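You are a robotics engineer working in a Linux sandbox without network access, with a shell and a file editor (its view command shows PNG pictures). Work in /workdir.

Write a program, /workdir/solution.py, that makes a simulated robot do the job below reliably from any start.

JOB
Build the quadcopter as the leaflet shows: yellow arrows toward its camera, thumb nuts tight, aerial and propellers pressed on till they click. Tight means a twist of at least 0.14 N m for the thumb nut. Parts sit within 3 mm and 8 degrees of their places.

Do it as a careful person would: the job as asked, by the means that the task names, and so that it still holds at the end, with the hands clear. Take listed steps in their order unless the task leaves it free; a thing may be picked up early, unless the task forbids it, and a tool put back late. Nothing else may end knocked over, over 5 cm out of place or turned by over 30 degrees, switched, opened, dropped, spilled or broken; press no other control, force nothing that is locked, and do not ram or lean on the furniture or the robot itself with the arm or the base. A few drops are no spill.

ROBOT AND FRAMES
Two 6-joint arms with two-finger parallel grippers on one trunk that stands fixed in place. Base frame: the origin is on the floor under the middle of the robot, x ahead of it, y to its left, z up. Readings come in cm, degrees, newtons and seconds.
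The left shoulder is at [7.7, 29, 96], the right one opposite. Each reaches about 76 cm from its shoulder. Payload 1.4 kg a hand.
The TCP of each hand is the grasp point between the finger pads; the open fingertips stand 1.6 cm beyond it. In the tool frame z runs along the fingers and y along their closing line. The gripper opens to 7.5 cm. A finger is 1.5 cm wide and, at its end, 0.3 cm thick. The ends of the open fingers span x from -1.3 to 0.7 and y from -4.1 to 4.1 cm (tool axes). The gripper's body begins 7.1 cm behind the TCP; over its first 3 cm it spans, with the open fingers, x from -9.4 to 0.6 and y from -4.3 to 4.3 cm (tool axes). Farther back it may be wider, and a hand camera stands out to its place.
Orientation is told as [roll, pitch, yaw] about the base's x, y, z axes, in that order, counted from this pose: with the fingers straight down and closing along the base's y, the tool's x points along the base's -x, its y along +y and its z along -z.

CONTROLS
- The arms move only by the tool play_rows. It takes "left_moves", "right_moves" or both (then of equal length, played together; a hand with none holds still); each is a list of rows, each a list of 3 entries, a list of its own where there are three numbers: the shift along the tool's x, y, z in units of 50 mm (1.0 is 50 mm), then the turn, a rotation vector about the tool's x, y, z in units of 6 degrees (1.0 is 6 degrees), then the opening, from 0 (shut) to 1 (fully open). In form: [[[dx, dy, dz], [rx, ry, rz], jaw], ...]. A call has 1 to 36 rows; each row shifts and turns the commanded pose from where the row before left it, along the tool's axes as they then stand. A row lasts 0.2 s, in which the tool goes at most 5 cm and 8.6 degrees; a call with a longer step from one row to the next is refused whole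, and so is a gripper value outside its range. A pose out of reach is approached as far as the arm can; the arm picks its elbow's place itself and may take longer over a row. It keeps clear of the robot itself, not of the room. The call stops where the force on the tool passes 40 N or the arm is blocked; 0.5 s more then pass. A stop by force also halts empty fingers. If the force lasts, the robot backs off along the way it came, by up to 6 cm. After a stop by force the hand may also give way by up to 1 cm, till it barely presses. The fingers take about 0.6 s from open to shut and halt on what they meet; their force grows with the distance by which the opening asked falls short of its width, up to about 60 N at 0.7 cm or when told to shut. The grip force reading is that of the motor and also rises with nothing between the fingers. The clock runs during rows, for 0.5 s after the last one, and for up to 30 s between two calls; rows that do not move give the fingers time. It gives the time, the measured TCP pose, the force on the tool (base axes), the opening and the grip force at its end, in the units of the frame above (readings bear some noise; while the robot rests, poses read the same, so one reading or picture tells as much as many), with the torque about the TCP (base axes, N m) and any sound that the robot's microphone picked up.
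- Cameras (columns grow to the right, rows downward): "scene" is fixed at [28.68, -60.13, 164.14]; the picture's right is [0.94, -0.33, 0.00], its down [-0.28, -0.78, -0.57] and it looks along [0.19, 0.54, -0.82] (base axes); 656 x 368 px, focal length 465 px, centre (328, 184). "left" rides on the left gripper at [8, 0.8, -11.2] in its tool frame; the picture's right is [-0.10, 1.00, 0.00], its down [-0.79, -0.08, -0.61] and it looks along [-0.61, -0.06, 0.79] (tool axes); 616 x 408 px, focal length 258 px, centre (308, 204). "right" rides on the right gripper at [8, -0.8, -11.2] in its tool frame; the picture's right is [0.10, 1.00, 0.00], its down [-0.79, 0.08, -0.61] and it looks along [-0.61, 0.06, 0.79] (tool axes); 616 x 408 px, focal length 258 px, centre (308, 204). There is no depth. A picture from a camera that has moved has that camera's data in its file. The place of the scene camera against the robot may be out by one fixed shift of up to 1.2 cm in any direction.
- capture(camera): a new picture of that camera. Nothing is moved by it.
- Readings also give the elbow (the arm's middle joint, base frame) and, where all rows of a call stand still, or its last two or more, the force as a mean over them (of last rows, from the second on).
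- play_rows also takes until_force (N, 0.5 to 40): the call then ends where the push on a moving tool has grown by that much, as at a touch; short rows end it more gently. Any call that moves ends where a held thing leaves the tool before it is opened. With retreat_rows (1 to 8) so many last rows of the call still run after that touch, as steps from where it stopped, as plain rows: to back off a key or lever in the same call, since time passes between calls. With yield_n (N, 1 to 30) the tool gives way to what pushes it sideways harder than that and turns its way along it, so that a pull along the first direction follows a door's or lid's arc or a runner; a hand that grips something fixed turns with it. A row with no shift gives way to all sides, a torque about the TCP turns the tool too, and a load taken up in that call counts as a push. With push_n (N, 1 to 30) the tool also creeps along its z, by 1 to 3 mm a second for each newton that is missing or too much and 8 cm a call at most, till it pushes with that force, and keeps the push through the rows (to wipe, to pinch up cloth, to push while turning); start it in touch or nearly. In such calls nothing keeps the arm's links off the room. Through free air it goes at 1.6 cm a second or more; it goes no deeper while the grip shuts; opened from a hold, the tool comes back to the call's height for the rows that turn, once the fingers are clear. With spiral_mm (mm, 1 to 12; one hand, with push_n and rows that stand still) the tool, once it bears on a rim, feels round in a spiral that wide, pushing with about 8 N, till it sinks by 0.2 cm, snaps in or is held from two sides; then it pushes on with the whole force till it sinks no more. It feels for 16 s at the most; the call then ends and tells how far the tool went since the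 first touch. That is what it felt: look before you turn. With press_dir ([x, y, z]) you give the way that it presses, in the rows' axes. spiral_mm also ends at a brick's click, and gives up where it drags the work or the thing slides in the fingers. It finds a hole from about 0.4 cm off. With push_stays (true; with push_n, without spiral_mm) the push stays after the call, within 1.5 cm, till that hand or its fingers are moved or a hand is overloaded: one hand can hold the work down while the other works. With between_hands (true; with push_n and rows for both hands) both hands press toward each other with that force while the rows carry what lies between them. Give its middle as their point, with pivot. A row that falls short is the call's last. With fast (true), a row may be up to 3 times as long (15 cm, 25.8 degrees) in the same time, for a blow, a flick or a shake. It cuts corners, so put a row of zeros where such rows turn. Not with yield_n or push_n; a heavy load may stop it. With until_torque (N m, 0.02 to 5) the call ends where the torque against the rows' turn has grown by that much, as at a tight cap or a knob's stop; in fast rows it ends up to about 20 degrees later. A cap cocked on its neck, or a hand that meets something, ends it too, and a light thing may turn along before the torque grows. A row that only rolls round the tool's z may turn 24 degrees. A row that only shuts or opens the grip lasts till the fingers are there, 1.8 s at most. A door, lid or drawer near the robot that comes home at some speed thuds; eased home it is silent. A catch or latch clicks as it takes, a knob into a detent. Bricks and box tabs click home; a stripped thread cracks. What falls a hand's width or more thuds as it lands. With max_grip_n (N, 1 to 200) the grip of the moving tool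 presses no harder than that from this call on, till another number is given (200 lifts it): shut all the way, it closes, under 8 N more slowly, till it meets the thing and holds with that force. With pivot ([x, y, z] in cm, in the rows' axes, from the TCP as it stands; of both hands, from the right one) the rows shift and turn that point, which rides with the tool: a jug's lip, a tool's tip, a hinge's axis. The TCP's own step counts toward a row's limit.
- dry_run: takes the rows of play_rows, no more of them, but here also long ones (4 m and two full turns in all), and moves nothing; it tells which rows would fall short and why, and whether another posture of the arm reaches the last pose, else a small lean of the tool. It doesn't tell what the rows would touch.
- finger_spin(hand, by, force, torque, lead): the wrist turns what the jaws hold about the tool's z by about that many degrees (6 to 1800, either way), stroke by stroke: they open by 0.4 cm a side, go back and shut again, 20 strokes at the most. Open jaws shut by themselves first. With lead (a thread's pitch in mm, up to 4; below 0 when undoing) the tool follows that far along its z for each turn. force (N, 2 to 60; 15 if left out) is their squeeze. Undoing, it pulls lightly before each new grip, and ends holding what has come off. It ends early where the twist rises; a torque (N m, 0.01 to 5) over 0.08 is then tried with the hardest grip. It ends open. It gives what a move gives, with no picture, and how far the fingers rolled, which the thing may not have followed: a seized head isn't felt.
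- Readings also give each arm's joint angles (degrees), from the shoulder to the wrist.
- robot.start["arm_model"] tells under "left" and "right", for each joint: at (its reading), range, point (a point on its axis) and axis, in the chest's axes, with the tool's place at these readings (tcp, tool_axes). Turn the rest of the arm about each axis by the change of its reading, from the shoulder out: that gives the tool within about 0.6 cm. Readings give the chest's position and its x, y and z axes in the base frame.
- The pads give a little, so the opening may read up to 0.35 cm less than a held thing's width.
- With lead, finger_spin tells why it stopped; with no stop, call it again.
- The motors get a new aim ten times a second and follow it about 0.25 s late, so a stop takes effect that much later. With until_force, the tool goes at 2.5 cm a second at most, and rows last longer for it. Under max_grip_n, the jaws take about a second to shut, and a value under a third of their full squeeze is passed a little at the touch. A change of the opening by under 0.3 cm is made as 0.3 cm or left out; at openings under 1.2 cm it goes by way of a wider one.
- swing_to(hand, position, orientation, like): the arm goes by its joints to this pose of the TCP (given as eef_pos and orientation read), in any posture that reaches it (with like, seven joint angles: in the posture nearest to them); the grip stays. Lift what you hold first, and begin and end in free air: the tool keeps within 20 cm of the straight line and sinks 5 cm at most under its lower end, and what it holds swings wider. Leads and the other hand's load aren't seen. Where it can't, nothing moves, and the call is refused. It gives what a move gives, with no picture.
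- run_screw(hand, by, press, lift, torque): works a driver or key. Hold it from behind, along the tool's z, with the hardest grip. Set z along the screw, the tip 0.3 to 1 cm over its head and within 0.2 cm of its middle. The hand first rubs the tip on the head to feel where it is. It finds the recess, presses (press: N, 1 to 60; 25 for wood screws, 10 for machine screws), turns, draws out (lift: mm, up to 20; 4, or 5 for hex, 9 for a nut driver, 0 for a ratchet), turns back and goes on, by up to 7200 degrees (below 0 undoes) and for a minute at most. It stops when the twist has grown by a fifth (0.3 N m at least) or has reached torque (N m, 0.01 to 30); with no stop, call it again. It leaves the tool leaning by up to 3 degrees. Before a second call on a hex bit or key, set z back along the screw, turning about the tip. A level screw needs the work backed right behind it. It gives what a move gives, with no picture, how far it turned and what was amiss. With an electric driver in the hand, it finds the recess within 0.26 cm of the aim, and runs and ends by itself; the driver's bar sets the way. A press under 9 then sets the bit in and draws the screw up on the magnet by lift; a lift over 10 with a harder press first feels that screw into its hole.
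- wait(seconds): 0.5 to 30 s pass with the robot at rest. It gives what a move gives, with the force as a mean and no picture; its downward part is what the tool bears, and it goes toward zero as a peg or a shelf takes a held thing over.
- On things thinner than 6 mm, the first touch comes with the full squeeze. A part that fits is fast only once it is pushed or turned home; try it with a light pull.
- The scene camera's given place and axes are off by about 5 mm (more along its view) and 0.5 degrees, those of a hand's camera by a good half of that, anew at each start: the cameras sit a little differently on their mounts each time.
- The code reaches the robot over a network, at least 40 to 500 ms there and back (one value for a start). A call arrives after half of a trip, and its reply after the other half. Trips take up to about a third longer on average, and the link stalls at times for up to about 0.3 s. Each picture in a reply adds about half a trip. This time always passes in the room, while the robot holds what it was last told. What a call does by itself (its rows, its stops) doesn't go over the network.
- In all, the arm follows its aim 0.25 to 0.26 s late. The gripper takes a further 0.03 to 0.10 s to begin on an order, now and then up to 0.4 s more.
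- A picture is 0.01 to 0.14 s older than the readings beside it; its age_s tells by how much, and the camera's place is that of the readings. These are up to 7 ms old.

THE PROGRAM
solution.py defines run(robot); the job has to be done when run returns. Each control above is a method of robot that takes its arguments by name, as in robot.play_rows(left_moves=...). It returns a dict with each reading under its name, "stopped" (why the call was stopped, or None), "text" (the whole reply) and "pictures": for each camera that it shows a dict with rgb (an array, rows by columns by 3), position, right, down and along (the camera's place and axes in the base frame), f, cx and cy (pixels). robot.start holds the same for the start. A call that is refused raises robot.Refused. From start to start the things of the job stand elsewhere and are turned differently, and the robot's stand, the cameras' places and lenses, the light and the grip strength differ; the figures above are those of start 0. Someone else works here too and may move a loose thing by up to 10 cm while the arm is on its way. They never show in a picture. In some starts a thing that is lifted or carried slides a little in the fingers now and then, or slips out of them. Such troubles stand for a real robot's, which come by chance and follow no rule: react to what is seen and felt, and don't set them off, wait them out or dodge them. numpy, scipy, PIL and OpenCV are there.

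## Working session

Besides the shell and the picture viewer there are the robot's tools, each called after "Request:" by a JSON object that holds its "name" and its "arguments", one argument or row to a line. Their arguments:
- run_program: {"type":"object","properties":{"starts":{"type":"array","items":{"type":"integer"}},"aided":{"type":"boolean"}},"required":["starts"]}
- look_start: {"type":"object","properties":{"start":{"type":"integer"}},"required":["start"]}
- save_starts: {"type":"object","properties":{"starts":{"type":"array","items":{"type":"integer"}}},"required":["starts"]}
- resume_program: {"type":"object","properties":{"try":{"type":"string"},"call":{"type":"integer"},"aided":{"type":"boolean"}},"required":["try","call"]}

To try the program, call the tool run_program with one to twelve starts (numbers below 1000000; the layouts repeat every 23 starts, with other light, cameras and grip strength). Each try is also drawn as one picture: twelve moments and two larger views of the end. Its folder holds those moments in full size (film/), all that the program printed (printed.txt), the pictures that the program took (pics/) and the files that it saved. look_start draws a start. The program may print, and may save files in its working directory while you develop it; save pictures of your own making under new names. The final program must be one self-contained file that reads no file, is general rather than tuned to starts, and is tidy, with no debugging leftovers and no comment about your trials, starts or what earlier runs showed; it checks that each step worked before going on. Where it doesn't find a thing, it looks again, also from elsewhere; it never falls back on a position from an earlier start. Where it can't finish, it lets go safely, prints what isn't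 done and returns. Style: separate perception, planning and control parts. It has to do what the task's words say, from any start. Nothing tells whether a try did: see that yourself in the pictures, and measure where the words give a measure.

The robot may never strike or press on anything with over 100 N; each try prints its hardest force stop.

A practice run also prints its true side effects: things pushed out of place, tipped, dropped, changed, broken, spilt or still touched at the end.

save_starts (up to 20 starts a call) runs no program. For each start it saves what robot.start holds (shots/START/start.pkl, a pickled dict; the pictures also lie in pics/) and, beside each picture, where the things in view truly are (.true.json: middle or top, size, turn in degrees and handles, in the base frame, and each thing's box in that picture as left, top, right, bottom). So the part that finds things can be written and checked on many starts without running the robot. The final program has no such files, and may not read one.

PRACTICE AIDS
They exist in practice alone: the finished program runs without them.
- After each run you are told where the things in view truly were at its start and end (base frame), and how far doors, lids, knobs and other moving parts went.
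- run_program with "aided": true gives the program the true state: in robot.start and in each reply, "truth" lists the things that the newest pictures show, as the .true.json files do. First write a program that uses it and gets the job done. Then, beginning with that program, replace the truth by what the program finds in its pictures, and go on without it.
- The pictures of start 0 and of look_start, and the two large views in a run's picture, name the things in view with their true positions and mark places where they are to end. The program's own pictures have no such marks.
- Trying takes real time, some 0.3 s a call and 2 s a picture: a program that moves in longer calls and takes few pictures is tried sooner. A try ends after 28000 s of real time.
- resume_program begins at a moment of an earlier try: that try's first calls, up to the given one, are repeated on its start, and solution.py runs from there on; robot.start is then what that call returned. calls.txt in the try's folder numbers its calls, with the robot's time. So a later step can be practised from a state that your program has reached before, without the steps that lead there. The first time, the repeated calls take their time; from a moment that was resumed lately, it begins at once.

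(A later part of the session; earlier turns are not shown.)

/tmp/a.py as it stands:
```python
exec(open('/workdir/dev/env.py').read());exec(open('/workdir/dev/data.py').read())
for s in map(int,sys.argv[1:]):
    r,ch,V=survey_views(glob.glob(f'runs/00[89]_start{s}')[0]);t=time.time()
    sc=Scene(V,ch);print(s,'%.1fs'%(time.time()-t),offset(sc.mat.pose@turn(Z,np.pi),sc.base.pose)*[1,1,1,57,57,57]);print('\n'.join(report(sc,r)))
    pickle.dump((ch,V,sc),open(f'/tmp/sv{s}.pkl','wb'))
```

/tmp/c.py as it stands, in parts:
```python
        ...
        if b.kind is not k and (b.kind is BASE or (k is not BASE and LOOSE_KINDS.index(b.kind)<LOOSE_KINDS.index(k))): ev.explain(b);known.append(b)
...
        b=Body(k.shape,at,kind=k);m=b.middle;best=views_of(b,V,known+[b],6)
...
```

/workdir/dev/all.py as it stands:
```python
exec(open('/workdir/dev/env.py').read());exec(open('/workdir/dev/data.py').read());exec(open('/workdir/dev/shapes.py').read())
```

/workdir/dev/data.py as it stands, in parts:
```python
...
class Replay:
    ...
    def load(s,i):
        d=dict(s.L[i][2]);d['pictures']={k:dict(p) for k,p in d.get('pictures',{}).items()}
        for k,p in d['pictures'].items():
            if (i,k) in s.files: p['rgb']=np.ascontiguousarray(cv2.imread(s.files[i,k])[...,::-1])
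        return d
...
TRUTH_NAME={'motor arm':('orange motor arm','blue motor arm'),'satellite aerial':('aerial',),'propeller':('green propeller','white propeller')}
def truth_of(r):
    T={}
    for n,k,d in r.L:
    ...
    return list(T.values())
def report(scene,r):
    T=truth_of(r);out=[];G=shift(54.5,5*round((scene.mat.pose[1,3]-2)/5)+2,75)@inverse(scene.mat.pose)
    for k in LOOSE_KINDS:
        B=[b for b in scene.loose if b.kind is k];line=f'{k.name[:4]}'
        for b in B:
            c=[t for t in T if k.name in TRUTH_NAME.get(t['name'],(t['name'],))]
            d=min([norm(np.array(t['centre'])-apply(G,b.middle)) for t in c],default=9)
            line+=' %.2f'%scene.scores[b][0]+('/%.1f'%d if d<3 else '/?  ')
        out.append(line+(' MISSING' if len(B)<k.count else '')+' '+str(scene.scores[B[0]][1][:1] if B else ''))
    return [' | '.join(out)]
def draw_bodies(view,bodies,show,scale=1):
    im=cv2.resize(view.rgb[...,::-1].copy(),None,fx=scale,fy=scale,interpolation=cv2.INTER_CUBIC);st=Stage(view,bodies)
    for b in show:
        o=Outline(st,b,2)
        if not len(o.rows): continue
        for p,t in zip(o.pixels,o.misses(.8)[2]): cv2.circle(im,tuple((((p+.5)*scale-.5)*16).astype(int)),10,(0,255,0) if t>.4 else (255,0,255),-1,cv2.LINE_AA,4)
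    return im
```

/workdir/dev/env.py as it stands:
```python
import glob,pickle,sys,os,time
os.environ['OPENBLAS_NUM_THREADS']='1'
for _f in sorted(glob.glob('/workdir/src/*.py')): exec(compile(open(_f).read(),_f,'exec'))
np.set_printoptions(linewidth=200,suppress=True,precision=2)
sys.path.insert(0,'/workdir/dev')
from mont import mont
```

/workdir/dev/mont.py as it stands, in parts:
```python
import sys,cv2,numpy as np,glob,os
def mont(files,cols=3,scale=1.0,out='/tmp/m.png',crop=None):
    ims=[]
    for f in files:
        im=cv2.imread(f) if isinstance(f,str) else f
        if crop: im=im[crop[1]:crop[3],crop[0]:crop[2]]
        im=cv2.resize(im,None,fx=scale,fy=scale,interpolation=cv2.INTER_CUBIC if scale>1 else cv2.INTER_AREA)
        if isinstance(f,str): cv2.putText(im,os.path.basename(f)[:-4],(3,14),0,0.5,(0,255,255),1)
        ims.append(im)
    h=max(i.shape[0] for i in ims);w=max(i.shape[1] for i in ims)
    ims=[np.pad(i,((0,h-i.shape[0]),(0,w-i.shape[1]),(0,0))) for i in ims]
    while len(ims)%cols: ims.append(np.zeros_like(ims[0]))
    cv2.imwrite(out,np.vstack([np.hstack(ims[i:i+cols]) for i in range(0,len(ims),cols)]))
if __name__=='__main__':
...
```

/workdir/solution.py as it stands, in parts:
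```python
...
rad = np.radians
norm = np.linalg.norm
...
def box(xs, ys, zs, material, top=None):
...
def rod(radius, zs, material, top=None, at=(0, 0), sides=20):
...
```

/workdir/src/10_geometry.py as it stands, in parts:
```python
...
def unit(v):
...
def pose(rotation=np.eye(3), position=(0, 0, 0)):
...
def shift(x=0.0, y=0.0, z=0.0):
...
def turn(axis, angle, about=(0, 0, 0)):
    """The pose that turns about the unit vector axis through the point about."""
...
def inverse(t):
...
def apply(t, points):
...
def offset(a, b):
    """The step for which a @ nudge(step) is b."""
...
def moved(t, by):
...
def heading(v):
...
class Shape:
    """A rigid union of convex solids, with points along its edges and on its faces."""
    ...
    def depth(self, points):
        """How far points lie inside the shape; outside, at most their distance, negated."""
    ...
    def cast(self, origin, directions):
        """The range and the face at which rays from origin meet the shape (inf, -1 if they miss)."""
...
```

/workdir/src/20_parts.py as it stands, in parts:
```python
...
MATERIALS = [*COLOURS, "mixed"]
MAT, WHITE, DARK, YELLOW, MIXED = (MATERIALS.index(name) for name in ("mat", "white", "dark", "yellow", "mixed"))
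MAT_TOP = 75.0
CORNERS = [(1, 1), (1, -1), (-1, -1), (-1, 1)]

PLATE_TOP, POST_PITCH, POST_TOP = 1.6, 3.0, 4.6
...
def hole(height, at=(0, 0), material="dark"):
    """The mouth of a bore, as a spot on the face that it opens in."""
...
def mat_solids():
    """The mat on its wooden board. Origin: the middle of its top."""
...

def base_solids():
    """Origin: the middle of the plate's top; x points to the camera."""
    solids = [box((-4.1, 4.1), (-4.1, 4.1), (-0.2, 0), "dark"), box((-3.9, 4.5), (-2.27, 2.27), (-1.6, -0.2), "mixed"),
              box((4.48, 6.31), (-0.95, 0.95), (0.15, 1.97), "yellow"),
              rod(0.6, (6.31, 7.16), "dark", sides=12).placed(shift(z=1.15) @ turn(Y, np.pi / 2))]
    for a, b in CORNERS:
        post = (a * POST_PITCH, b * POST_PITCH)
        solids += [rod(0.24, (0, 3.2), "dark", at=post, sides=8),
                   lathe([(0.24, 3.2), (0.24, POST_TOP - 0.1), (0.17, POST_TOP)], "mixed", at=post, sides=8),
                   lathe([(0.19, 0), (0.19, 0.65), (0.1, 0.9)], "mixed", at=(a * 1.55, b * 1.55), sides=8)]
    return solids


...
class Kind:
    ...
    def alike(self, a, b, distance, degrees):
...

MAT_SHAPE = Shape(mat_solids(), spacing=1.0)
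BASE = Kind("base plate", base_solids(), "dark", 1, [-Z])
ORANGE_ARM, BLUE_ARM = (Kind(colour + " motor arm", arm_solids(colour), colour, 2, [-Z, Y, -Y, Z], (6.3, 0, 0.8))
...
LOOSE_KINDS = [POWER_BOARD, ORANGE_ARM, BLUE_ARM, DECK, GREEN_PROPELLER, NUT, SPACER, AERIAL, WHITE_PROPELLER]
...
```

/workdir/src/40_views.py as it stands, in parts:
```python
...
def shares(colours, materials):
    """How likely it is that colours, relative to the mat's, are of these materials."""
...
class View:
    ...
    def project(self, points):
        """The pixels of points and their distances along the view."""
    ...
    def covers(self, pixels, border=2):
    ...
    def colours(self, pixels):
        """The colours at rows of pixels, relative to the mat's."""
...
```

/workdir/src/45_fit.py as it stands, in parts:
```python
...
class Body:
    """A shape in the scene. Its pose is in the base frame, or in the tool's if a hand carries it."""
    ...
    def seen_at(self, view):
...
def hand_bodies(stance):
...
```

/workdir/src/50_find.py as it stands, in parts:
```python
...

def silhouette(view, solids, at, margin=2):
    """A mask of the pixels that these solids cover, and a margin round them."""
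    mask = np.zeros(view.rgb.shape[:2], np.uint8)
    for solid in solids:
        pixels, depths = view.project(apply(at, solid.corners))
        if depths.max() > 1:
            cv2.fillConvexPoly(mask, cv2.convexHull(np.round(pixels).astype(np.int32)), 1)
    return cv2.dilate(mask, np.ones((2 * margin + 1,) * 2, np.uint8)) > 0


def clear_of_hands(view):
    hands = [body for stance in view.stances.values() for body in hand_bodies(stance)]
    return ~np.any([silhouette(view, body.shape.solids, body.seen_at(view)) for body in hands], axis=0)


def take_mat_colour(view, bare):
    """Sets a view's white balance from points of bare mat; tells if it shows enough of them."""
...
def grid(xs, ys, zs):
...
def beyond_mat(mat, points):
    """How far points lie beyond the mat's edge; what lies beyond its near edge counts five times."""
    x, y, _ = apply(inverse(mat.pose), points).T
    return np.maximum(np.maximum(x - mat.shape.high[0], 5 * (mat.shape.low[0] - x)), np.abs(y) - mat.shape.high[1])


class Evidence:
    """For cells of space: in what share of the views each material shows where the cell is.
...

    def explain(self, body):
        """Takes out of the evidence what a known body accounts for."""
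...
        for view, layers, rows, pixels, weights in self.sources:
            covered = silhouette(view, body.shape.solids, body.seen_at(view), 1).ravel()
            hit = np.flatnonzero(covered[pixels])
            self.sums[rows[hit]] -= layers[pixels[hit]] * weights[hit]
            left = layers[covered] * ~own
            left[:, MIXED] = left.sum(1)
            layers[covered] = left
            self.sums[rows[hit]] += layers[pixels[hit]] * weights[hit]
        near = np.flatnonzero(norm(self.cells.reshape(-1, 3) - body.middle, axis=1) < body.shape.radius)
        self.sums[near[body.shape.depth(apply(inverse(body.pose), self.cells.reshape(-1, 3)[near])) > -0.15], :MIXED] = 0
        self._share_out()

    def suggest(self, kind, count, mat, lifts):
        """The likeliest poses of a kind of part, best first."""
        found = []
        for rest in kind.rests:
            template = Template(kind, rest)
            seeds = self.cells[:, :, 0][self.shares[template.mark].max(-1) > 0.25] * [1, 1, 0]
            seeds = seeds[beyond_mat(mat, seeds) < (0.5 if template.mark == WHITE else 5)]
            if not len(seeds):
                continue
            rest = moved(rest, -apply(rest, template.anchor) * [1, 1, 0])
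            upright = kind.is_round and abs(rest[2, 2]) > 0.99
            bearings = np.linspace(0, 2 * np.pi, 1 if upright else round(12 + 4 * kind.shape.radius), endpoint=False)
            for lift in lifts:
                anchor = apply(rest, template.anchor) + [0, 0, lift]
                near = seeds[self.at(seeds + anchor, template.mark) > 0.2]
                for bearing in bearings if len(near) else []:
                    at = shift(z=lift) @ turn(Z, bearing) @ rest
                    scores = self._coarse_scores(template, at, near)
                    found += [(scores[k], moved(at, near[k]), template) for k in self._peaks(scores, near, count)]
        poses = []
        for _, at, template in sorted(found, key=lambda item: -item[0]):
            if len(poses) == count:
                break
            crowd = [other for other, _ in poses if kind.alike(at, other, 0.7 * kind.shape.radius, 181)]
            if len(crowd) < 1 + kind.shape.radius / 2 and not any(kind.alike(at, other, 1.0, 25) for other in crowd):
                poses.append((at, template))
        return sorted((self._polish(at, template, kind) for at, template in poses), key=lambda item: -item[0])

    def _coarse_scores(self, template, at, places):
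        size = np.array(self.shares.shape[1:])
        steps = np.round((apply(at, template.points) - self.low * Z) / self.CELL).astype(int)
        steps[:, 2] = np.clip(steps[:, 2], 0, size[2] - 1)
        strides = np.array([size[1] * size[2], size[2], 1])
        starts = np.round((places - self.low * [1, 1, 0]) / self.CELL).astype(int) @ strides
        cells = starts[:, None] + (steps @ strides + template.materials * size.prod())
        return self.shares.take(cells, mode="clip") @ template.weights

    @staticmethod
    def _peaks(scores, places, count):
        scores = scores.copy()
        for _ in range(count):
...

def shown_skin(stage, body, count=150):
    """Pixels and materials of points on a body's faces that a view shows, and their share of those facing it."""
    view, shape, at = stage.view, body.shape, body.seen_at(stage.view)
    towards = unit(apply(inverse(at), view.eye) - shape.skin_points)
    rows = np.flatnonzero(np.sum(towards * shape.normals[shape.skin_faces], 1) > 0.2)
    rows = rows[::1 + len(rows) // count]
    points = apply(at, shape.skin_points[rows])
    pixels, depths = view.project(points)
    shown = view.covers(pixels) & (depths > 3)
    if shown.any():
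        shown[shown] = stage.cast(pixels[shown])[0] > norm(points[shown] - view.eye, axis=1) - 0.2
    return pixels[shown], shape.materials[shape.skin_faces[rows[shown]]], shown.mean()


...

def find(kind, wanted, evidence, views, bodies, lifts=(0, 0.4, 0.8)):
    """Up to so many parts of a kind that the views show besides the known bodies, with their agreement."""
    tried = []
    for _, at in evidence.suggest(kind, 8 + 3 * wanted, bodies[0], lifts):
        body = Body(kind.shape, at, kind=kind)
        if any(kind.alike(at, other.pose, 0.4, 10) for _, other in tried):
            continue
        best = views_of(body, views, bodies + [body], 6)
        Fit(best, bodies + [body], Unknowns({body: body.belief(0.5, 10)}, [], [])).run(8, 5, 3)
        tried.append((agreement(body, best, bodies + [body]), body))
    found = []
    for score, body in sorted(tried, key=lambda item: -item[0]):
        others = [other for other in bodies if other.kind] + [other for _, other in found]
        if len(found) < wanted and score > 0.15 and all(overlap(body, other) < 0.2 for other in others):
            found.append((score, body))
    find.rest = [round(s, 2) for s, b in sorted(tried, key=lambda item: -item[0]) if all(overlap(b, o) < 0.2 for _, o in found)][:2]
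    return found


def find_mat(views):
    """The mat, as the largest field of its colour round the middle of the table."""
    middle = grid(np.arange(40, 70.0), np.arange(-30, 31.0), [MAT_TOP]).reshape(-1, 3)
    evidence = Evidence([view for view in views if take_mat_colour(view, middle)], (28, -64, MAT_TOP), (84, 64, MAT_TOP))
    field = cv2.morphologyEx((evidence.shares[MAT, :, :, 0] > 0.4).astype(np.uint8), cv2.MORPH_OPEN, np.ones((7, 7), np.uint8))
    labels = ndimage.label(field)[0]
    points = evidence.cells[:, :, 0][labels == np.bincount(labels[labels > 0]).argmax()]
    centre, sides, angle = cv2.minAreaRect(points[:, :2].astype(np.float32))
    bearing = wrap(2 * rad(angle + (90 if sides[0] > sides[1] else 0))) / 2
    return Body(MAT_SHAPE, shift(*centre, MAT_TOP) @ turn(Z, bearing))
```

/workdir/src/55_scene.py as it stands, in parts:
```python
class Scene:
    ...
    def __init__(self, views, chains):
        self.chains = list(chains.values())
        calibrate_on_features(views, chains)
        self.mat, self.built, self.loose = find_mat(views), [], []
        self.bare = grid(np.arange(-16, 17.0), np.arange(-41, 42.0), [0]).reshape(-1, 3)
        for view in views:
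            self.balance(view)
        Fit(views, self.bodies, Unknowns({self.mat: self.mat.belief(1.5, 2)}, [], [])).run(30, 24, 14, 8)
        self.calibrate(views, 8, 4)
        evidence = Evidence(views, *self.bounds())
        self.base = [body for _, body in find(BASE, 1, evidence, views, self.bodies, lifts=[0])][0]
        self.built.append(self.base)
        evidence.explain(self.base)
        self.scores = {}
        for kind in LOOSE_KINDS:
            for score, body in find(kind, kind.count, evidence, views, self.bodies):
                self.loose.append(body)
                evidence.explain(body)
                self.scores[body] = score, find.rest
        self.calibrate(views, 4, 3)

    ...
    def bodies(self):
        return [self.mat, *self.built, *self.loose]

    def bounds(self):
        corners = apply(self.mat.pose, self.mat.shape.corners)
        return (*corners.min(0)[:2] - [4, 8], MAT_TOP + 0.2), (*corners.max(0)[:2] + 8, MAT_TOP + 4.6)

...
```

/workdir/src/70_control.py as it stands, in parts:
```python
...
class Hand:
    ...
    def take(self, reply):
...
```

```bash
cd /workdir && python3 - <<'EOF'
p='src/50_find.py';s=open(p).read()
a=s.index('    def suggest(self');b=s.index('def shown_skin')
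s=s[:a]+'''    def suggest(self, kind, count, mat, lifts):
        """The likeliest poses of a kind of part, best first."""
        template = template_of(kind)
        poses = np.array([at for rest in kind.rests for at in self._proposals(template, rest, mat, lifts)])
        if not len(poses):
            return []
        poses = self._distinct(kind, poses, self.rate(template, poses), 2 * count, 1.0, 25)
        random, middle = np.random.default_rng(0), shift(*kind.shape.middle)
        for size in np.geomspace(0.35, 0.08, 8):
            steps = random.normal(size=(24, 6)) * size * np.r_[[1] * 3, [1 / kind.shape.radius] * 3]
            steps[0] = 0
            trials = poses[:, None] @ middle @ pose(Rotation.from_rotvec(steps[:, 3:]).as_matrix(), steps[:, :3]) @ inverse(middle)
            scores = self.rate(template, trials.reshape(-1, 4, 4)).reshape(len(poses), -1)
            poses = trials[np.arange(len(poses)), scores.argmax(1)]
        return self._distinct(kind, poses, scores.max(1), count, 0.5, 15)

    @staticmethod
    def _distinct(kind, poses, scores, count, distance, degrees):
        """The best poses, of which none are alike and only a few stand for the same place."""
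        kept = []
        for at in poses[np.argsort(-scores)]:
            crowd = [other for other in kept if kind.alike(at, other, 0.7 * kind.shape.radius, 181)]
            if len(crowd) < 1 + kind.shape.radius / 2 and not any(kind.alike(at, other, distance, degrees) for other in crowd):
                kept.append(at)
            if len(kept) == count:
                break
        return np.array(kept)

    def _proposals(self, template, rest, mat, lifts):
        """For each bearing of a part that lies so, the places where the cells have its materials."""
        kind, size = template.kind, np.array(self.shares.shape[1:])
        points, materials, weights, anchor, mark = template.upper_side(rest)
        seeds = self.cells[:, :, 0][self.shares[mark].max(-1) > 0.25] * [1, 1, 0]
        seeds = seeds[beyond_mat(mat, seeds) < (0.5 if mark == WHITE else 5)]
        upright = kind.is_round and abs(rest[2, 2]) > 0.99
        bearings = np.linspace(0, 2 * np.pi, 1 if upright else round(12 + 4 * kind.shape.radius), endpoint=False)
        strides = np.array([size[1] * size[2], size[2], 1])
        for lift in lifts if len(seeds) else []:
            places = seeds[self.at(seeds + (anchor[2] + lift) * Z, mark) > 0.2]
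            starts = np.round((places - self.low * [1, 1, 0]) / self.CELL).astype(int) @ strides
            for at in shift(z=lift) @ turn(Z, bearings) @ shift(*-anchor[:2]) if len(places) else []:
                steps = np.round((apply(at, points) - self.low * Z) / self.CELL).astype(int)
                steps[:, 2] = np.clip(steps[:, 2], 0, size[2] - 1)
                scores = self.shares.take(starts[:, None] + (steps @ strides + materials * size.prod()), mode="clip") @ weights
                for _ in range(12 if upright else 6):
                    if scores.max() > 0.2:
                        yield moved(at @ rest, places[scores.argmax()])
                        scores[norm(places - places[scores.argmax()], axis=1) < 2] = 0

    def rate(self, template, poses):
        """How much more of each of a part's materials the views show on it than round it, at these poses."""
        middles, points = apply(poses, template.kind.shape.middle), apply(poses, template.points).astype(np.float32)
        shown, counted = np.zeros((2, len(poses), 2, len(template.weights)), np.float32)
        for view, layers, *_ in self.sources:
            (pixels, depths), distances = view.project(middles), norm(middles - view.eye, axis=1)
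            rows = np.flatnonzero(view.covers(pixels, -10) & (depths > 3) & (distances < 48))
            towards = ((view.eye - middles[rows])[:, None] @ poses[rows, :3, :3])[:, 0]
            roles = template.roles[np.argmax(towards @ template.DIRECTIONS.T, 1)]
            pixels = view.project(points[rows])[0] + 0.5
            weights = roles * (view.covers(pixels, 0) * (25 / distances[rows, None]) ** 2 / 255)[:, None].astype(np.float32)
            cells = (pixels.astype(np.int32) @ np.array([1, view.size[0]], np.int32)) * len(MATERIALS)
            shown[rows] += (weights * layers.take(cells + template.materials, mode="clip")[:, None]) @ template.groups
            counted[rows] += (weights * layers.take(cells + MIXED, mode="clip")[:, None]) @ template.groups
        on, off = np.moveaxis(shown / (counted + 4), 1, 0)
        sunk = np.maximum(TABLE_TOP - apply(poses, template.kind.shape.corners[::3])[..., 2].min(1), 0)
        return (on - off) @ template.weights - 0.2 * sunk


class Template:
    """Points on and round the faces of each of a part's materials.

    The roles tell, for each direction of view, which of them show that material and which don't.
    """
    DIRECTIONS = unit(np.random.default_rng(0).normal(size=(240, 3)))

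    def __init__(self, kind):
        shape, random = kind.shape, np.random.default_rng(0)
        self.kind, self.skin = kind, shape.materials[shape.skin_faces]
        own, areas = np.unique(self.skin[self.skin != MIXED], return_counts=True)
        self.weights = areas ** 0.3 / np.sum(areas ** 0.3)
        self.materials = np.repeat(own, (40 + 90 * self.weights).astype(int))
        self.points = np.array([random.choice(shape.skin_points[self.skin == material]) for material in self.materials])
        self.points[::2] += 0.7 * unit(random.normal(size=self.points[::2].shape))
        self.groups = (self.materials[:, None] == own).astype(np.float32)
        rays = np.repeat(-self.DIRECTIONS, len(self.points), 0)
        faces = shape.cast(np.tile(self.points, (len(self.DIRECTIONS), 1)) - 30 * rays, rays)[1]
        met = np.where(faces < 0, MAT, shape.materials[faces]).reshape(len(self.DIRECTIONS), -1)
        self.roles = np.stack([met == self.materials, (met != self.materials) & (met != MIXED)], 1)

    def upper_side(self, rest):
        """Points in the faces that show as the part lies so, with their materials and weights, and the
        middle and the material of the most telling ones."""
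        shape = self.kind.shape
        normals = shape.normals[shape.skin_faces]
        rows = np.flatnonzero((normals @ rest[2, :3] > -0.3) & (self.skin != MIXED))
        groups = {material: rows[self.skin[rows] == material] for material in np.unique(self.skin[rows])}
        rows = np.concatenate([group[::1 + len(group) // 40] for group in groups.values()])
        points, materials = apply(rest, shape.skin_points[rows] - 0.1 * normals[rows]), self.skin[rows]
        weights = np.bincount(materials)[materials] ** -1.0
        mark = YELLOW if YELLOW in groups else self.kind.colour
        telling = points[materials == mark]
        return points, materials, weights / weights.sum(), telling[norm(telling - telling.mean(0), axis=1).argmin()], mark


template_of = functools.cache(Template)


'''+s[b:]
s=s.replace("for _, at in evidence.suggest(kind, 8 + 3 * wanted,","for at in evidence.suggest(kind, 4 + 3 * wanted,")
open(p,'w').write(s)
p='src/20_parts.py';s=open(p).read()
s=s.replace("MAT_TOP = 75.0\n","MAT_TOP, TABLE_TOP = 75.0, 74.4\n")
open(p,'w').write(s)
EOF
sed -i 's/for n,(score,at) in enumerate(ev.suggest(k,11,sc.mat,(0,.4,.8))):/t=time.time();SG=ev.suggest(k,4+3*k.count,sc.mat,(0,.4,.8));print(time.time()-t)\n    for n,(score,at) in enumerate(zip(ev.rate(template_of(k),SG),SG)):/' /tmp/c.py;  python3 /tmp/c.py 1:contr 10:contr 13:contr 18:contr 9:aer 11:aer 7:aer 8:white 2:white
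```

```text
1:contr [([74.7, -37.7, 76.4], 48.0, 10)]
0.5010731220245361
   0.33 [ 74.19 -37.69  76.44] -56.0 1.0 [ 74.07 -37.81  76.47] 0.25
   0.29 [ 74.44 -37.35  76.65] -95.0 0.99 [ 74.46 -37.58  76.54] 0.07
   0.26 [ 73.16 -39.37  77.01] 18.0 1.0 [ 74.09 -38.89  76.27] 0.06
   0.24 [ 73.85 -39.48  76.4 ] 41.0 1.0 [ 74.82 -38.8   75.76] 0.08
   0.19 [ 71.09 -39.56  75.92] 55.0 -0.9 [ 71.44 -39.1   75.64] 0.06
   0.18 [ 70.07 -39.25  76.95] -20.0 -0.86 [ 70.38 -38.77  76.77] 0.08
10:contr [([68.7, -24.5, 77.2], 51.0, 0)]
0.47559618949890137
   0.34 [ 68.91 -24.2   77.28] -43.0 1.0 [ 68.88 -24.21  77.29] 0.23
   0.25 [ 68.64 -25.24  77.34] 13.0 0.98 [ 68.81 -25.2   77.21] 0.05
   0.24 [ 69.79 -26.4   77.14] 84.0 0.99 [ 69.75 -26.32  77.2 ] 0.07
   0.19 [ 67.81 -24.6   76.42] 135.0 -0.9 [ 68.55 -24.29  75.23] 0.1
   0.17 [ 65.33 -24.89  76.92] -68.0 -0.95 [ 65.56 -25.12  76.88] 0.04
   0.15 [ 65.61 -22.35  76.74] -84.0 -0.93 [ 65.89 -22.45  76.56] 0.04
13:contr [([69.9, -43.8, 77.2], 95.0, 11)]
0.3541676998138428
   0.27 [ 32.2  -57.78  77.57] 75.0 -0.94 [ 31.75 -57.96  77.4 ] 0.08
   0.26 [ 70.09 -42.83  76.61] -20.0 1.0 [ 70.3  -42.65  76.53] 0.1
   0.23 [ 69.53 -43.92  77.35] 30.0 1.0 [ 69.78 -43.76  76.92] 0.09
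   0.23 [ 70.26 -43.97  76.89] 41.0 1.0 [ 70.09 -43.72  76.65] 0.08
   0.23 [ 66.33 -44.21  76.06] -57.0 -0.98 [ 66.9  -43.86  75.55] 0.08
   0.22 [ 71.75 -44.32  76.59] 98.0 1.0 [ 71.6  -44.14  76.07] 0.07
18:contr [([70.2, -32.9, 77.1], 25.0, 11)]
0.41700315475463867
   0.31 [ 70.5  -32.03  77.2 ] -89.0 0.99 [ 70.21 -32.07  77.17] 0.1
   0.29 [ 71.27 -32.12  76.75] -112.0 1.0 [ 70.89 -32.17  76.95] 0.06
   0.27 [ 69.47 -34.31  77.05] 34.0 0.98 [ 69.72 -34.08  76.9 ] 0.1
   0.24 [ 70.06 -34.5   77.08] 61.0 1.0 [ 69.85 -34.63  77.21] 0.07
   0.22 [ 66.48 -33.96  76.52] -48.0 -0.94 [ 66.79 -33.88  76.26] 0.06
   0.22 [ 65.54 -32.16  76.17] 96.0 -0.93 [ 65.85 -32.42  75.84] 0.1
9:aer [([63.1, 33.8, 76.2], -50.0, 74)]
0.2348649501800537
   0.31 [63.77 34.1  76.54] 37.0 0.35 [64.04 33.91 76.29] 0.3
   0.21 [72.05 34.39 76.94] -31.0 0.29 [72.5  34.49 76.37] 0.04
   0.21 [71.01 29.82 76.28] 33.0 0.17 [71.68 30.05 75.73] 0.03
   0.2 [71.61 30.73 76.  ] 7.0 0.27 [71.72 30.79 75.81] 0.05
   0.18 [69.46 31.41 77.99] 8.0 0.42 [69.77 31.8  77.93] 0.03
   0.18 [ 37.48 -32.51  79.39] 169.0 -0.96 [ 37.41 -32.5   79.42] 0.05
11:aer [([68.5, 10.4, 76.2], -132.0, 74)]
0.17775511741638184
   0.3 [69.    9.32 76.34] -64.0 0.29 [68.91  9.25 76.3 ] 0.28
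   0.17 [65.04 40.03 75.96] 132.0 0.26 [64.89 39.92 76.29] 0.05
   0.16 [72.29 36.21 76.31] 61.0 0.15 [72.31 36.53 75.93] 0.02
   0.16 [69.99 35.95 77.91] 22.0 0.31 [70.09 35.86 77.64] 0.05
   0.16 [72.04 39.74 76.15] 48.0 0.39 [71.87 39.79 76.63] 0.04
   0.16 [64.66 39.65 75.95] 141.0 0.41 [64.5  39.29 76.61] 0.05
7:aer [([65.7, 7.9, 76.2], 121.0, 74)]
0.19376897811889648
   0.37 [65.83  8.44 76.21] -170.0 0.35 [65.92  8.53 76.26] 0.43
   0.22 [70.23 36.95 77.16] 43.0 0.14 [70.93 37.19 76.46] 0.07
   0.21 [70.2  34.21 77.6 ] 23.0 0.28 [70.75 34.29 77.14] 0.06
   0.2 [ 68.99 -29.65  76.47] -169.0 0.21 [ 68.61 -29.56  76.77] 0.07
   0.2 [71.33 35.22 76.27] -62.0 0.32 [71.61 35.34 76.04] 0.04
   0.2 [71.88 31.33 76.42] -29.0 0.06 [71.38 31.13 76.98] 0.05
8:white [([39.5, -44.0, 76.6], -90.0, 0)]
0.5425035953521729
   0.26 [ 40.83 -42.98  75.53] -94.0 -0.16 [ 40.72 -43.28  76.23] 0.18
   0.25 [ 40.5  -45.26  76.18] 87.0 -0.1 [ 40.55 -45.08  76.24] 0.16
   0.24 [ 40.14 -42.79  75.36] 85.0 -0.07 [ 40.15 -42.96  75.3 ] 0.16
   0.23 [ 68.11 -33.5   75.68] -179.0 0.13 [ 67.63 -33.56  75.55] 0.15
   0.21 [ 75.82 -50.24  75.37] -158.0 -0.17 [ 75.33 -50.14  74.31] 0.03
   0.21 [ 68.11 -29.93  75.43] 176.0 -0.11 [ 67.75 -30.11  75.36] 0.14
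2:white [([45.0, -41.2, 75.8], -109.0, 93), ([50.5, -39.0, 76.6], -90.0, 0)]
0.5520601272583008
   0.25 [ 68.29 -28.24  75.46] 179.0 0.13 [ 68.63 -28.35  75.47] 0.2
   0.21 [ 50.28 -20.29  75.99] 172.0 0.01 [ 51.36 -20.34  75.97] 0.22
   0.2 [ 52.87 -19.59  76.03] -9.0 -0.08 [ 51.61 -19.45  75.92] 0.32
   0.18 [ 53.43 -19.65  76.14] -9.0 0.07 [ 52.7  -19.64  75.98] 0.15
   0.18 [ 73.95 -44.03  75.51] -147.0 -0.18 [ 74.22 -44.1   74.69] 0.02
   0.17 [ 73.71 -46.91  75.59] 111.0 0.21 [ 74.   -46.99  74.88] 0.02
```

```bash
cd /workdir && cat > /tmp/e.py <<'EOF'
exec(open('/workdir/dev/env.py').read());exec(open('/workdir/dev/data.py').read())
k=17;xs=np.arange(20,-20,-1/k);ys=np.arange(46,-46,-1/k)
def ortho(V,T,z):
    P=apply(T,grid(xs,ys,[z]).reshape(-1,3));acc=np.zeros((len(P),3),np.float32);W=np.zeros(len(P),np.float32)
    for v in V:
        px,d=v.project(P);ok=v.covers(px)&(d>3);m=clear_of_hands(v);q=px.astype(int);ok[ok]=m[q[ok,1],q[ok,0]]
        r=v.eye-P;dist=norm(r,axis=1);w=ok*((r[:,2]/dist)**2*25/dist)**4
        c=v.colours(px.reshape(len(xs),len(ys),2)).reshape(-1,3);acc+=c*w[:,None];W+=w
    return (acc/(W[:,None]+1e-9)).reshape(len(xs),len(ys),3)
I=[]
for s in (0,1,2,3,4,5,6,7,8,9,10,12,15,16,17,20,22):
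    ch,V,sc=pickle.load(open(f'/tmp/sv{s}.pkl','rb'));print(s,sc.mat.pose[:2,3],np.degrees(heading(sc.mat.pose[:3,0])).round(2))
    I.append((np.clip(ortho(V,sc.mat.pose,0.5)*[135,145,158],0,255)).astype(np.uint8))
im=np.median(I,0).astype(np.uint8)[...,::-1].copy()
for x in range(-15,20,5):
    for y in range(-45,46,5):
        p=(int((46-y)*k),int((20-x)*k));cv2.drawMarker(im,p,(0,0,255),cv2.MARKER_CROSS,7)
        if x==-15 or y==45: cv2.putText(im,str(y if x==-15 else x),(p[0]+3,p[1]+14),0,.4,(0,0,160))
cv2.imwrite('/tmp/m.png',im)
EOF
python3 /tmp/e.py
```

```text
0 [53.45  2.5 ] 0.51
1 [53.8  -3.05] 0.09
2 [54.1  -2.44] 0.62
3 [54.07 -7.52] 0.36
4 [54.73 -7.08] 0.79
5 [55.64  1.38] -0.34
6 [53.98 -8.47] -0.62
7 [54.77  2.49] 0.44
8 [55.48 -7.84] 0.37
9 [55.49  2.12] 0.16
10 [54.49 12.3 ] 0.28
12 [53.42  6.74] -0.26
15 [53.45 11.07] -0.82
16 [55.26 11.8 ] -0.26
17 [53.73 11.92] 0.04
20 [55.29  6.97] 0.05
22 [53.62  2.2 ] 0.08
```

View /tmp/m.png

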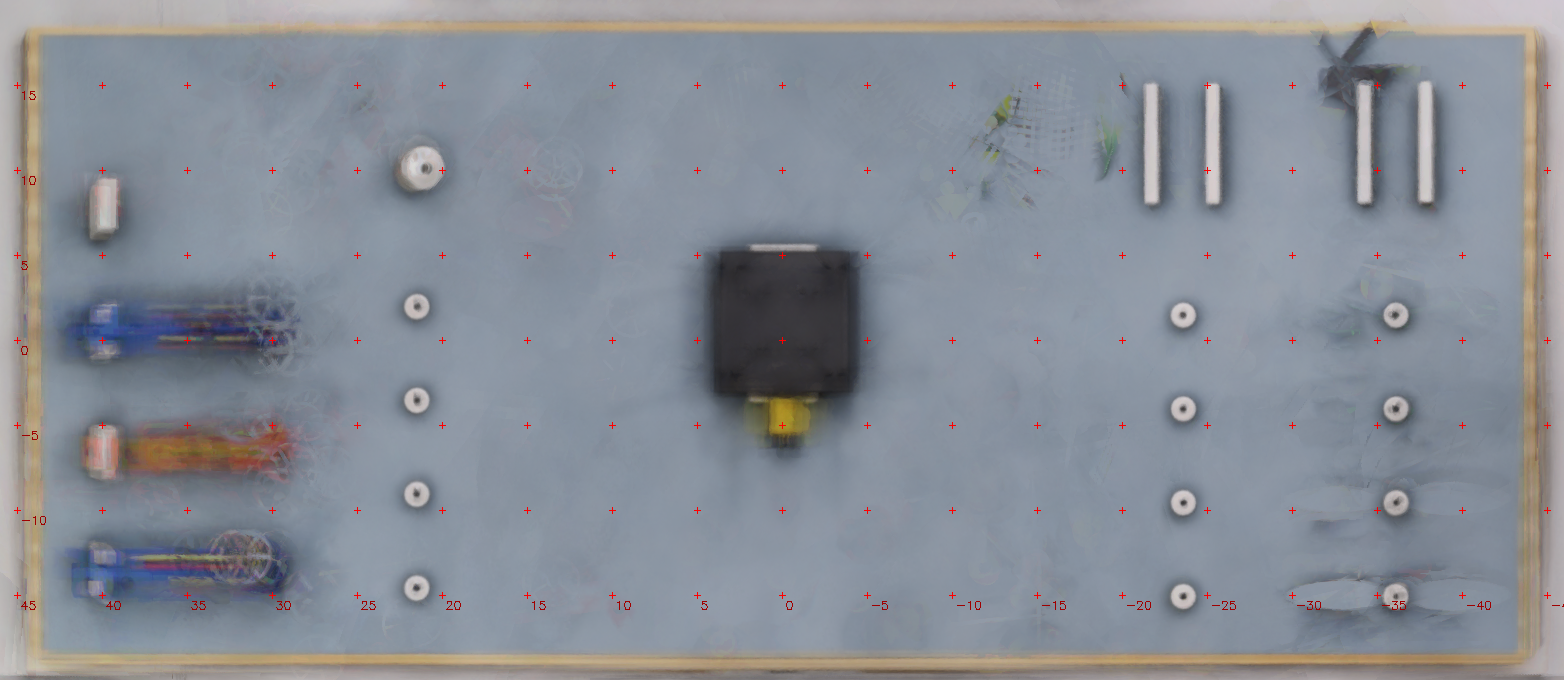

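```bash
cd /workdir && cat > /tmp/b.py <<'EOF'
exec(open('/workdir/dev/env.py').read());exec(open('/workdir/dev/data.py').read())
pal=np.array([(190,170,150),(255,255,255),(30,30,30),(0,0,255),(0,120,255),(0,230,230),(0,160,0),(255,60,0),(90,150,190),(0,0,0)])
ims=[]
for s in sys.argv[1:]:
    ch,V,sc=pickle.load(open(f'/tmp/sv{s}.pkl','rb'));print(s,sc.mat.pose[:3,3],sc.base.pose[:3,3])
    ev=Evidence(V,(28,-64,75),(88,64,75))
    S=ev.shares[:,:,:,0].copy();S[MIXED]=0
    im=np.einsum('mxy,mc->xyc',S,pal)+(1-S.sum(0))[...,None]*[128,0,128];ims.append(im[::-1,::-1].astype(np.uint8))
mont(ims,2,2.4)
EOF
python3 /tmp/b.py 14 19 21 22
```

```text
14 [54.09 -3.   75.  ] [55.03  2.01 76.67]
19 [54.87  7.35 75.  ] [55.86 11.65 76.66]
21 [59.53 -7.94 75.  ] [60.5  -7.98 76.68]
22 [53.62  2.2  75.  ] [54.6   2.15 76.7 ]
```

View /tmp/m.png

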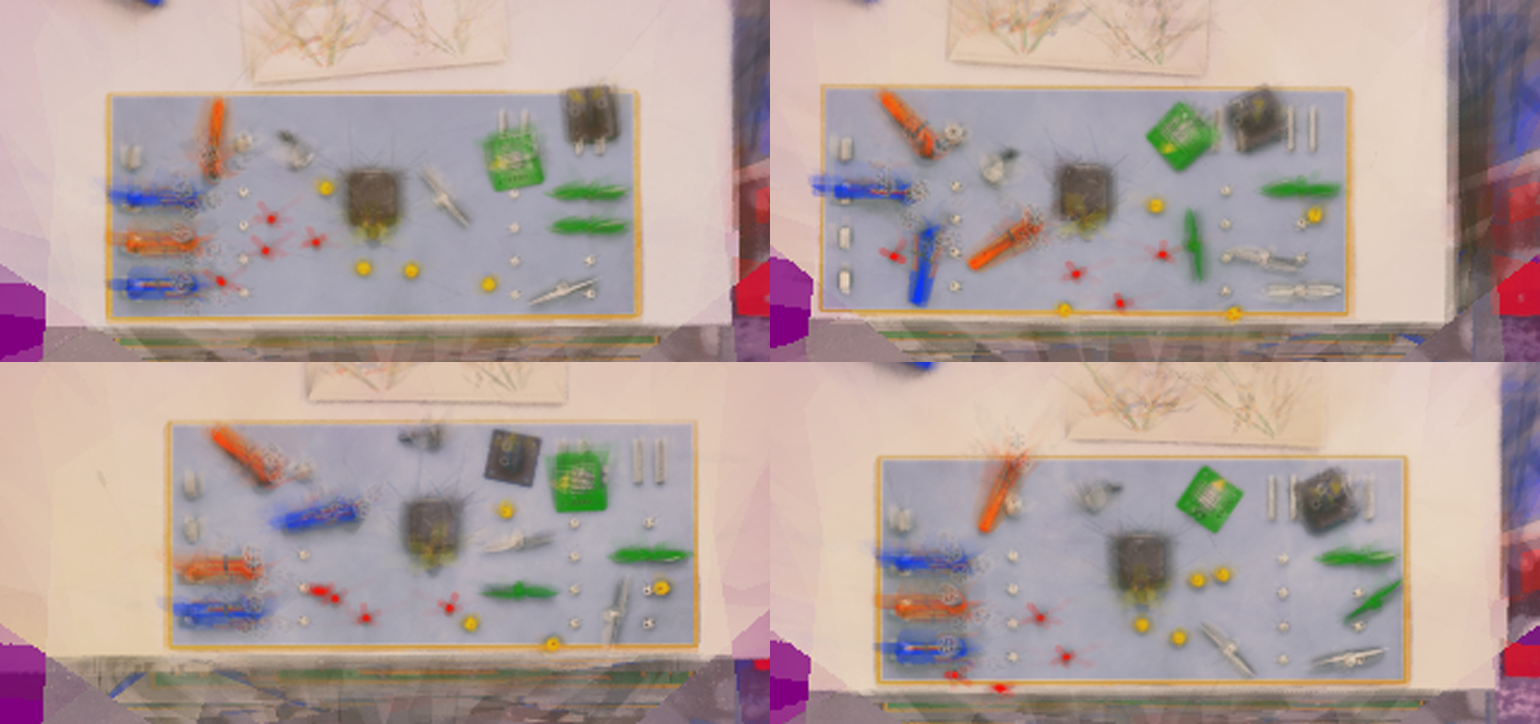

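```bash
cd /workdir && python3 - <<'EOF'
p='src/50_find.py';s=open(p).read()
a=s.index('def find_mat')
s=s[:a]+'''def find_mat(views):
    """The mat, as the oblong of its size that holds the most of the colour at the middle of the table."""
    middle = grid(np.arange(42, 70.0), np.arange(-30, 31.0), [MAT_TOP]).reshape(-1, 3)
    evidence = Evidence([view for view in views if take_mat_colour(view, middle)], (26, -66, MAT_TOP), (88, 66, MAT_TOP))
    field, found = evidence.shares[MAT, :, :, 0] + 2 * evidence.shares[WOOD, :, :, 0], []
    for bearing in rad(np.arange(-20, 21, 1.0)):
        corners = apply(turn(Z, bearing), MAT_SHAPE.corners)[:, 1::-1] / Evidence.CELL + 120
        oblong = cv2.fillConvexPoly(np.zeros((241, 241), np.float32), cv2.convexHull(np.round(corners).astype(np.int32)), 1)
        held = cv2.filter2D(field - 0.3, -1, oblong / oblong.sum(), borderType=cv2.BORDER_CONSTANT)
        found.append((held.max(), bearing, evidence.cells.reshape(-1, 3)[held.argmax()]))
    _, bearing, centre = max(found, key=lambda item: item[0])
    return Body(MAT_SHAPE, moved(turn(Z, bearing), centre))
'''
s=s.replace("5 * (mat.shape.low[0] - x)","3 * (mat.shape.low[0] - x)").replace("counts five times","counts three times")
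s=s.replace("lifts=(0, 0.4, 0.8)","lifts=(-0.5, 0, 0.4, 0.8)")
s=s.replace("np.geomspace(0.35, 0.08, 8)","np.geomspace(0.5, 0.08, 16)")
s=s.replace("others = [other for other in bodies if other.kind] +","others = bodies[1:] +")
open(p,'w').write(s)
p='src/20_parts.py';s=open(p).read()
s=s.replace('MAT, WHITE, DARK, YELLOW, MIXED = (MATERIALS.index(name) for name in ("mat", "white", "dark", "yellow", "mixed"))','MAT, WHITE, DARK, YELLOW, WOOD, MIXED = map(MATERIALS.index, ("mat", "white", "dark", "yellow", "wood", "mixed"))')
s=s.replace('''def base_solids():''','''def tray_holders():
    """The holders that are fixed on the mat, as shapes and their places on it."""
    pin = Shape([rod(0.72, (0, 0.5), "white", sides=12), rod(0.2, (0.5, 1.4), "mixed", sides=6)])
    rest = Shape([box((-1.5, 1.5), (-0.6, 0.6), (0, PLATE_TOP), "white")])
    rail = Shape([box((-3.5, 3.5), (-0.4, 0.4), (0, 0.8), "white")])
    cup = Shape([rod(1.3, (0, 1.5), "white", sides=16), hole(1.5)])
    holders = [(cup, shift(10, 21.5))]
    for k in range(4):
        holders += [(rest, shift(7.5 - 7 * k, 40)), (pin, shift(2 - 5.5 * k, 21.5))]
        holders += [(pin, shift(1.5 - 5.5 * k, y)) for y in (-23.5, -36)]
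    return holders + [(rail, shift(11.5, y + side)) for y in (-23.5, -36) for side in (-1.8, 1.8)]


def base_solids():''')
s=s.replace("MAT_SHAPE = Shape(mat_solids(), spacing=1.0)\n","MAT_SHAPE, HOLDERS = Shape(mat_solids(), spacing=1.0), tray_holders()\n")
open(p,'w').write(s)
p='src/55_scene.py';s=open(p).read()
s=s.replace("self.mat, self.built, self.loose = find_mat(views), [], []","self.mat, self.holders, self.built, self.loose = find_mat(views), [], [], []")
s=s.replace('''        evidence = Evidence(views, *self.bounds())
''','''        evidence = Evidence(views, *self.bounds())
        self.holders = [Body(shape, self.mat.pose @ at) for shape, at in HOLDERS]
        for body in self.holders:
            evidence.explain(body)
''')
s=s.replace("[self.mat, *self.built, *self.loose]","[self.mat, *self.holders, *self.built, *self.loose]")
s=s.replace("MAT_TOP + 0.2), (","MAT_TOP - 0.2), (")
open(p,'w').write(s)
p='dev/data.py';s=open(p).read()
s=s.replace("G=shift(54.5,5*round","G=shift(54.5+5*(scene.mat.pose[0,3]>57.5),5*round")
open(p,'w').write(s)
EOF
python3 - <<'EOF'
p='/workdir/src/50_find.py';s=open(p).read()
s=s.replace('''    def explain(self, body):
        """Takes out of the evidence what a known body accounts for."""
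        own = np.isin(np.arange(len(MATERIALS)), [*body.shape.materials, WHITE, DARK])
        for view, layers, rows, pixels, weights in self.sources:
            covered = silhouette(view, body.shape.solids, body.seen_at(view), 1).ravel()
''','''    def explain(self, *bodies):
        """Takes out of the evidence what known bodies of one kind account for."""
        own = np.isin(np.arange(len(MATERIALS)), [*bodies[0].shape.materials, WHITE, DARK])
        for view, layers, rows, pixels, weights in self.sources:
            covered = silhouette(view, bodies, 1).ravel()
''')
s=s.replace('''        near = np.flatnonzero(norm(self.cells.reshape(-1, 3) - body.middle, axis=1) < body.shape.radius)
        self.sums[near[body.shape.depth(apply(inverse(body.pose), self.cells.reshape(-1, 3)[near])) > -0.15], :MIXED] = 0
''','''        cells = self.cells.reshape(-1, 3)
        for body in bodies:
            near = np.flatnonzero(np.abs(cells[:, 1] - body.middle[1]) < body.shape.radius)
            near = near[norm(cells[near] - body.middle, axis=1) < body.shape.radius]
            self.sums[near[body.shape.depth(apply(inverse(body.pose), cells[near])) > -0.15], :MIXED] = 0
''')
s=s.replace('''def silhouette(view, solids, at, margin=2):
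    """A mask of the pixels that these solids cover, and a margin round them."""
    mask = np.zeros(view.rgb.shape[:2], np.uint8)
    for solid in solids:
        pixels, depths = view.project(apply(at, solid.corners))
        if depths.max() > 1:
            cv2.fillConvexPoly(mask, cv2.convexHull(np.round(pixels).astype(np.int32)), 1)
''','''def silhouette(view, bodies, margin=2):
    """A mask of the pixels that these bodies cover, and a margin round them."""
    mask = np.zeros(view.rgb.shape[:2], np.uint8)
    for body in bodies:
        for solid in body.shape.solids:
            pixels, depths = view.project(apply(body.seen_at(view), solid.corners))
            if depths.max() > 1:
                cv2.fillConvexPoly(mask, cv2.convexHull(np.round(pixels).astype(np.int32)), 1)
''')
s=s.replace('''    hands = [body for stance in view.stances.values() for body in hand_bodies(stance)]
    return ~np.any([silhouette(view, body.shape.solids, body.seen_at(view)) for body in hands], axis=0)
''','''    return ~silhouette(view, [body for stance in view.stances.values() for body in hand_bodies(stance)])
''')
open(p,'w').write(s)
p='/workdir/src/55_scene.py';s=open(p).read()
s=s.replace('''        for body in self.holders:
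            evidence.explain(body)
''','''        evidence.explain(*self.holders)
''')
open(p,'w').write(s)
EOF
cat > /tmp/all.sh <<'EOF'
cd /workdir; python3 /tmp/a.py 0 1 2 3 4 5 6 7 8 9 10 11 > /tmp/a0.txt 2>&1 & python3 /tmp/a.py 12 13 14 15 16 17 18 19 20 21 22 > /tmp/a1.txt 2>&1; wait; cat /tmp/a0.txt /tmp/a1.txt
EOF
python3 - <<'EOF'
p='/workdir/dev/data.py';s=open(p).read()
a=s.index('def report');b=s.index('def draw_bodies')
s=s[:a]+'''def report(scene,r):
    T=truth_of(r);out=[];G=shift(54.5+5*(scene.mat.pose[0,3]>57.5),5*round((scene.mat.pose[1,3]-2)/5)+2,75)@inverse(scene.mat.pose)
    for k in LOOSE_KINDS:
        B=[b for b in scene.loose if b.kind is k];line=f'{k.name[:4]}'
        c=[t for t in T if k.name in TRUTH_NAME.get(t['name'],(t['name'],))]
        D=[min([norm(np.array(t['centre'])-apply(G,b.middle)) for t in c],default=9) for b in B]
        if B: line+=' %d/%d'%(100*min(scene.scores[b][0] for b in B),100*(scene.scores[B[0]][1]+[0])[0])
        line+=''.join(' E%.1f'%d for d in D if d>.3 and (d<2 or 'prop' not in k.name))
        out.append(line+(' MISSING' if len(B)<k.count else ''))
    return [' | '.join(out)]
'''+s[b:]
open(p,'w').write(s)
p='/tmp/a.py';s=open(p).read()
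s=s.replace(",offset(sc.mat.pose@turn(Z,np.pi),sc.base.pose)*[1,1,1,57,57,57]);print(",",offset(sc.mat.pose@turn(Z,np.pi),sc.base.pose)[:2],")
open(p,'w').write(s)
EOF
bash /tmp/all.sh
```

```text
0 23.9s [-0.98  0.03] powe 43/4 | oran 32/5 | blue 48/7 | cont 37/4 | gree 40/0 | thum 33/4 | spac 21/15 E0.3 MISSING | aeri 40/9 | whit 17/16
1 24.2s [-0.97  0.02] powe 45/5 | oran 25/0 | blue 44/0 | cont 24/0 | gree 44/12 | thum 37/2 | spac 17/12 E0.4 E0.7 | aeri 42/12 | whit 15/13
2 25.4s [-0.98  0.04] powe 36/6 E1.4 | oran 22/5 | blue 41/0 | cont MISSING | gree 43/0 | thum 25/11 | spac 20/15 MISSING | aeri 32/7 | whit 22/9 MISSING
3 24.6s [-0.95  0.02] powe MISSING | oran 20/9 | blue 39/0 | cont 39/3 | gree 50/16 | thum 41/9 | spac 15/14 E0.7 E0.5 MISSING | aeri 36/13 | whit 28/9 E0.8
4 24.9s [-0.98  0.02] powe 43/4 | oran 26/0 | blue 43/0 | cont 30/8 | gree 33/4 | thum 29/0 | spac 16/14 E0.5 MISSING | aeri 34/6 | whit 16/20
5 23.2s [-0.99  0.04] powe 41/3 | oran 26/0 | blue 43/4 | cont MISSING | gree 41/0 | thum 28/11 | spac 15/17 E0.3 E0.5 | aeri 31/8 | whit 37/12 MISSING
6 23.0s [-0.98 -0.01] powe MISSING | oran 24/0 | blue 48/0 | cont 24/4 | gree 45/14 | thum 36/10 | spac 17/7 E0.3 E0.4 | aeri 39/14 | whit 19/8 E1.0
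7 20.9s [-0.98  0.03] powe 41/6 | oran 26/5 | blue 43/0 | cont 24/7 | gree 46/0 | thum 35/1 | spac 18/9 E0.3 MISSING | aeri 36/8 | whit 29/13
8 21.3s [-0.98  0.03] powe 36/2 | oran 25/0 | blue 38/7 | cont 31/7 | gree 41/13 | thum 32/3 | spac 17/13 E0.4 E0.3 MISSING | aeri 40/7 | whit 24/18 MISSING
9 21.0s [-0.99  0.04] powe 43/12 | oran 26/6 | blue 44/5 | cont 38/5 | gree 51/0 | thum 30/0 | spac 19/11 E0.3 MISSING | aeri 28/9 | whit 15/15
10 21.1s [-0.95  0.01] powe 37/4 | oran 28/5 | blue 39/0 | cont MISSING | gree 41/0 | thum 34/5 | spac 18/23 E0.6 E0.7 MISSING | aeri 22/6 | whit 19/13 MISSING
11 22.2s [-0.98  0.02] powe 33/3 | oran 16/3 E0.9 | blue 38/0 | cont 35/4 | gree 40/0 | thum 25/12 | spac 15/10 | aeri 25/6 | whit MISSING
12 23.9s [-0.97  0.04] powe 45/3 | oran 24/6 | blue 39/0 | cont 32/7 | gree 45/16 | thum 31/3 | spac 19/12 MISSING | aeri 39/7 | whit 35/25 MISSING
13 22.2s [-0.95 -0.01] powe 35/7 | oran 23/0 | blue 45/7 | cont 18/12 E42.9 | gree 38/0 | thum 34/8 | spac 19/13 E0.7 E0.7 E0.4 E0.4 | aeri 41/7 | whit 28/15 E0.8 MISSING
14 26.8s [-0.97  0.02] powe 28/7 | oran 24/0 | blue 44/0 | cont MISSING | gree 42/12 | thum 31/13 | spac 17/15 MISSING | aeri 41/9 | whit 17/14
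15 24.7s [-0.99  0.  ] powe 39/6 | oran 21/9 | blue 39/6 | cont 30/10 | gree 35/0 | thum 18/4 | spac 15/11 E0.4 E0.3 | aeri 42/8 | whit 25/11 E1.0
16 22.7s [-0.95  0.04] powe 36/8 | oran 23/0 | blue 46/0 | cont 29/8 | gree 42/0 | thum 35/7 | spac 16/14 E0.4 MISSING | aeri 29/7 | whit MISSING
17 23.2s [-0.96  0.04] powe 41/3 | oran 31/0 | blue 46/0 | cont 23/3 | gree 56/0 | thum 35/10 | spac 19/14 E0.3 MISSING | aeri 34/7 | whit 37/15 MISSING
18 23.5s [-0.97  0.02] powe 42/7 | oran 33/0 | blue 48/0 | cont 20/6 | gree 40/11 | thum 34/4 | spac 19/15 E0.4 MISSING | aeri 39/9 | whit 26/16 E0.9
19 20.7s [-0.97  0.03] powe 44/5 | oran 25/0 | blue 39/0 | cont MISSING | gree 41/19 | thum 30/9 | spac 19/14 MISSING | aeri 35/9 | whit MISSING
20 20.6s [-0.98  0.03] powe 46/10 | oran 30/0 | blue 48/10 | cont 27/4 | gree 47/0 | thum 34/0 | spac 19/9 E0.3 | aeri 26/4 | whit 16/14
21 21.8s [-0.97  0.03] powe 44/4 | oran 26/0 | blue 40/0 | cont 35/13 | gree 48/0 | thum 29/0 | spac 17/7 E0.4 E0.6 E0.6 | aeri 19/8 | whit 28/15
22 21.3s [-0.99  0.04] powe 37/3 | oran 25/4 | blue 38/0 | cont 28/11 | gree 47/12 | thum 29/0 | spac 17/14 MISSING | aeri 30/4 | whit 29/13
```

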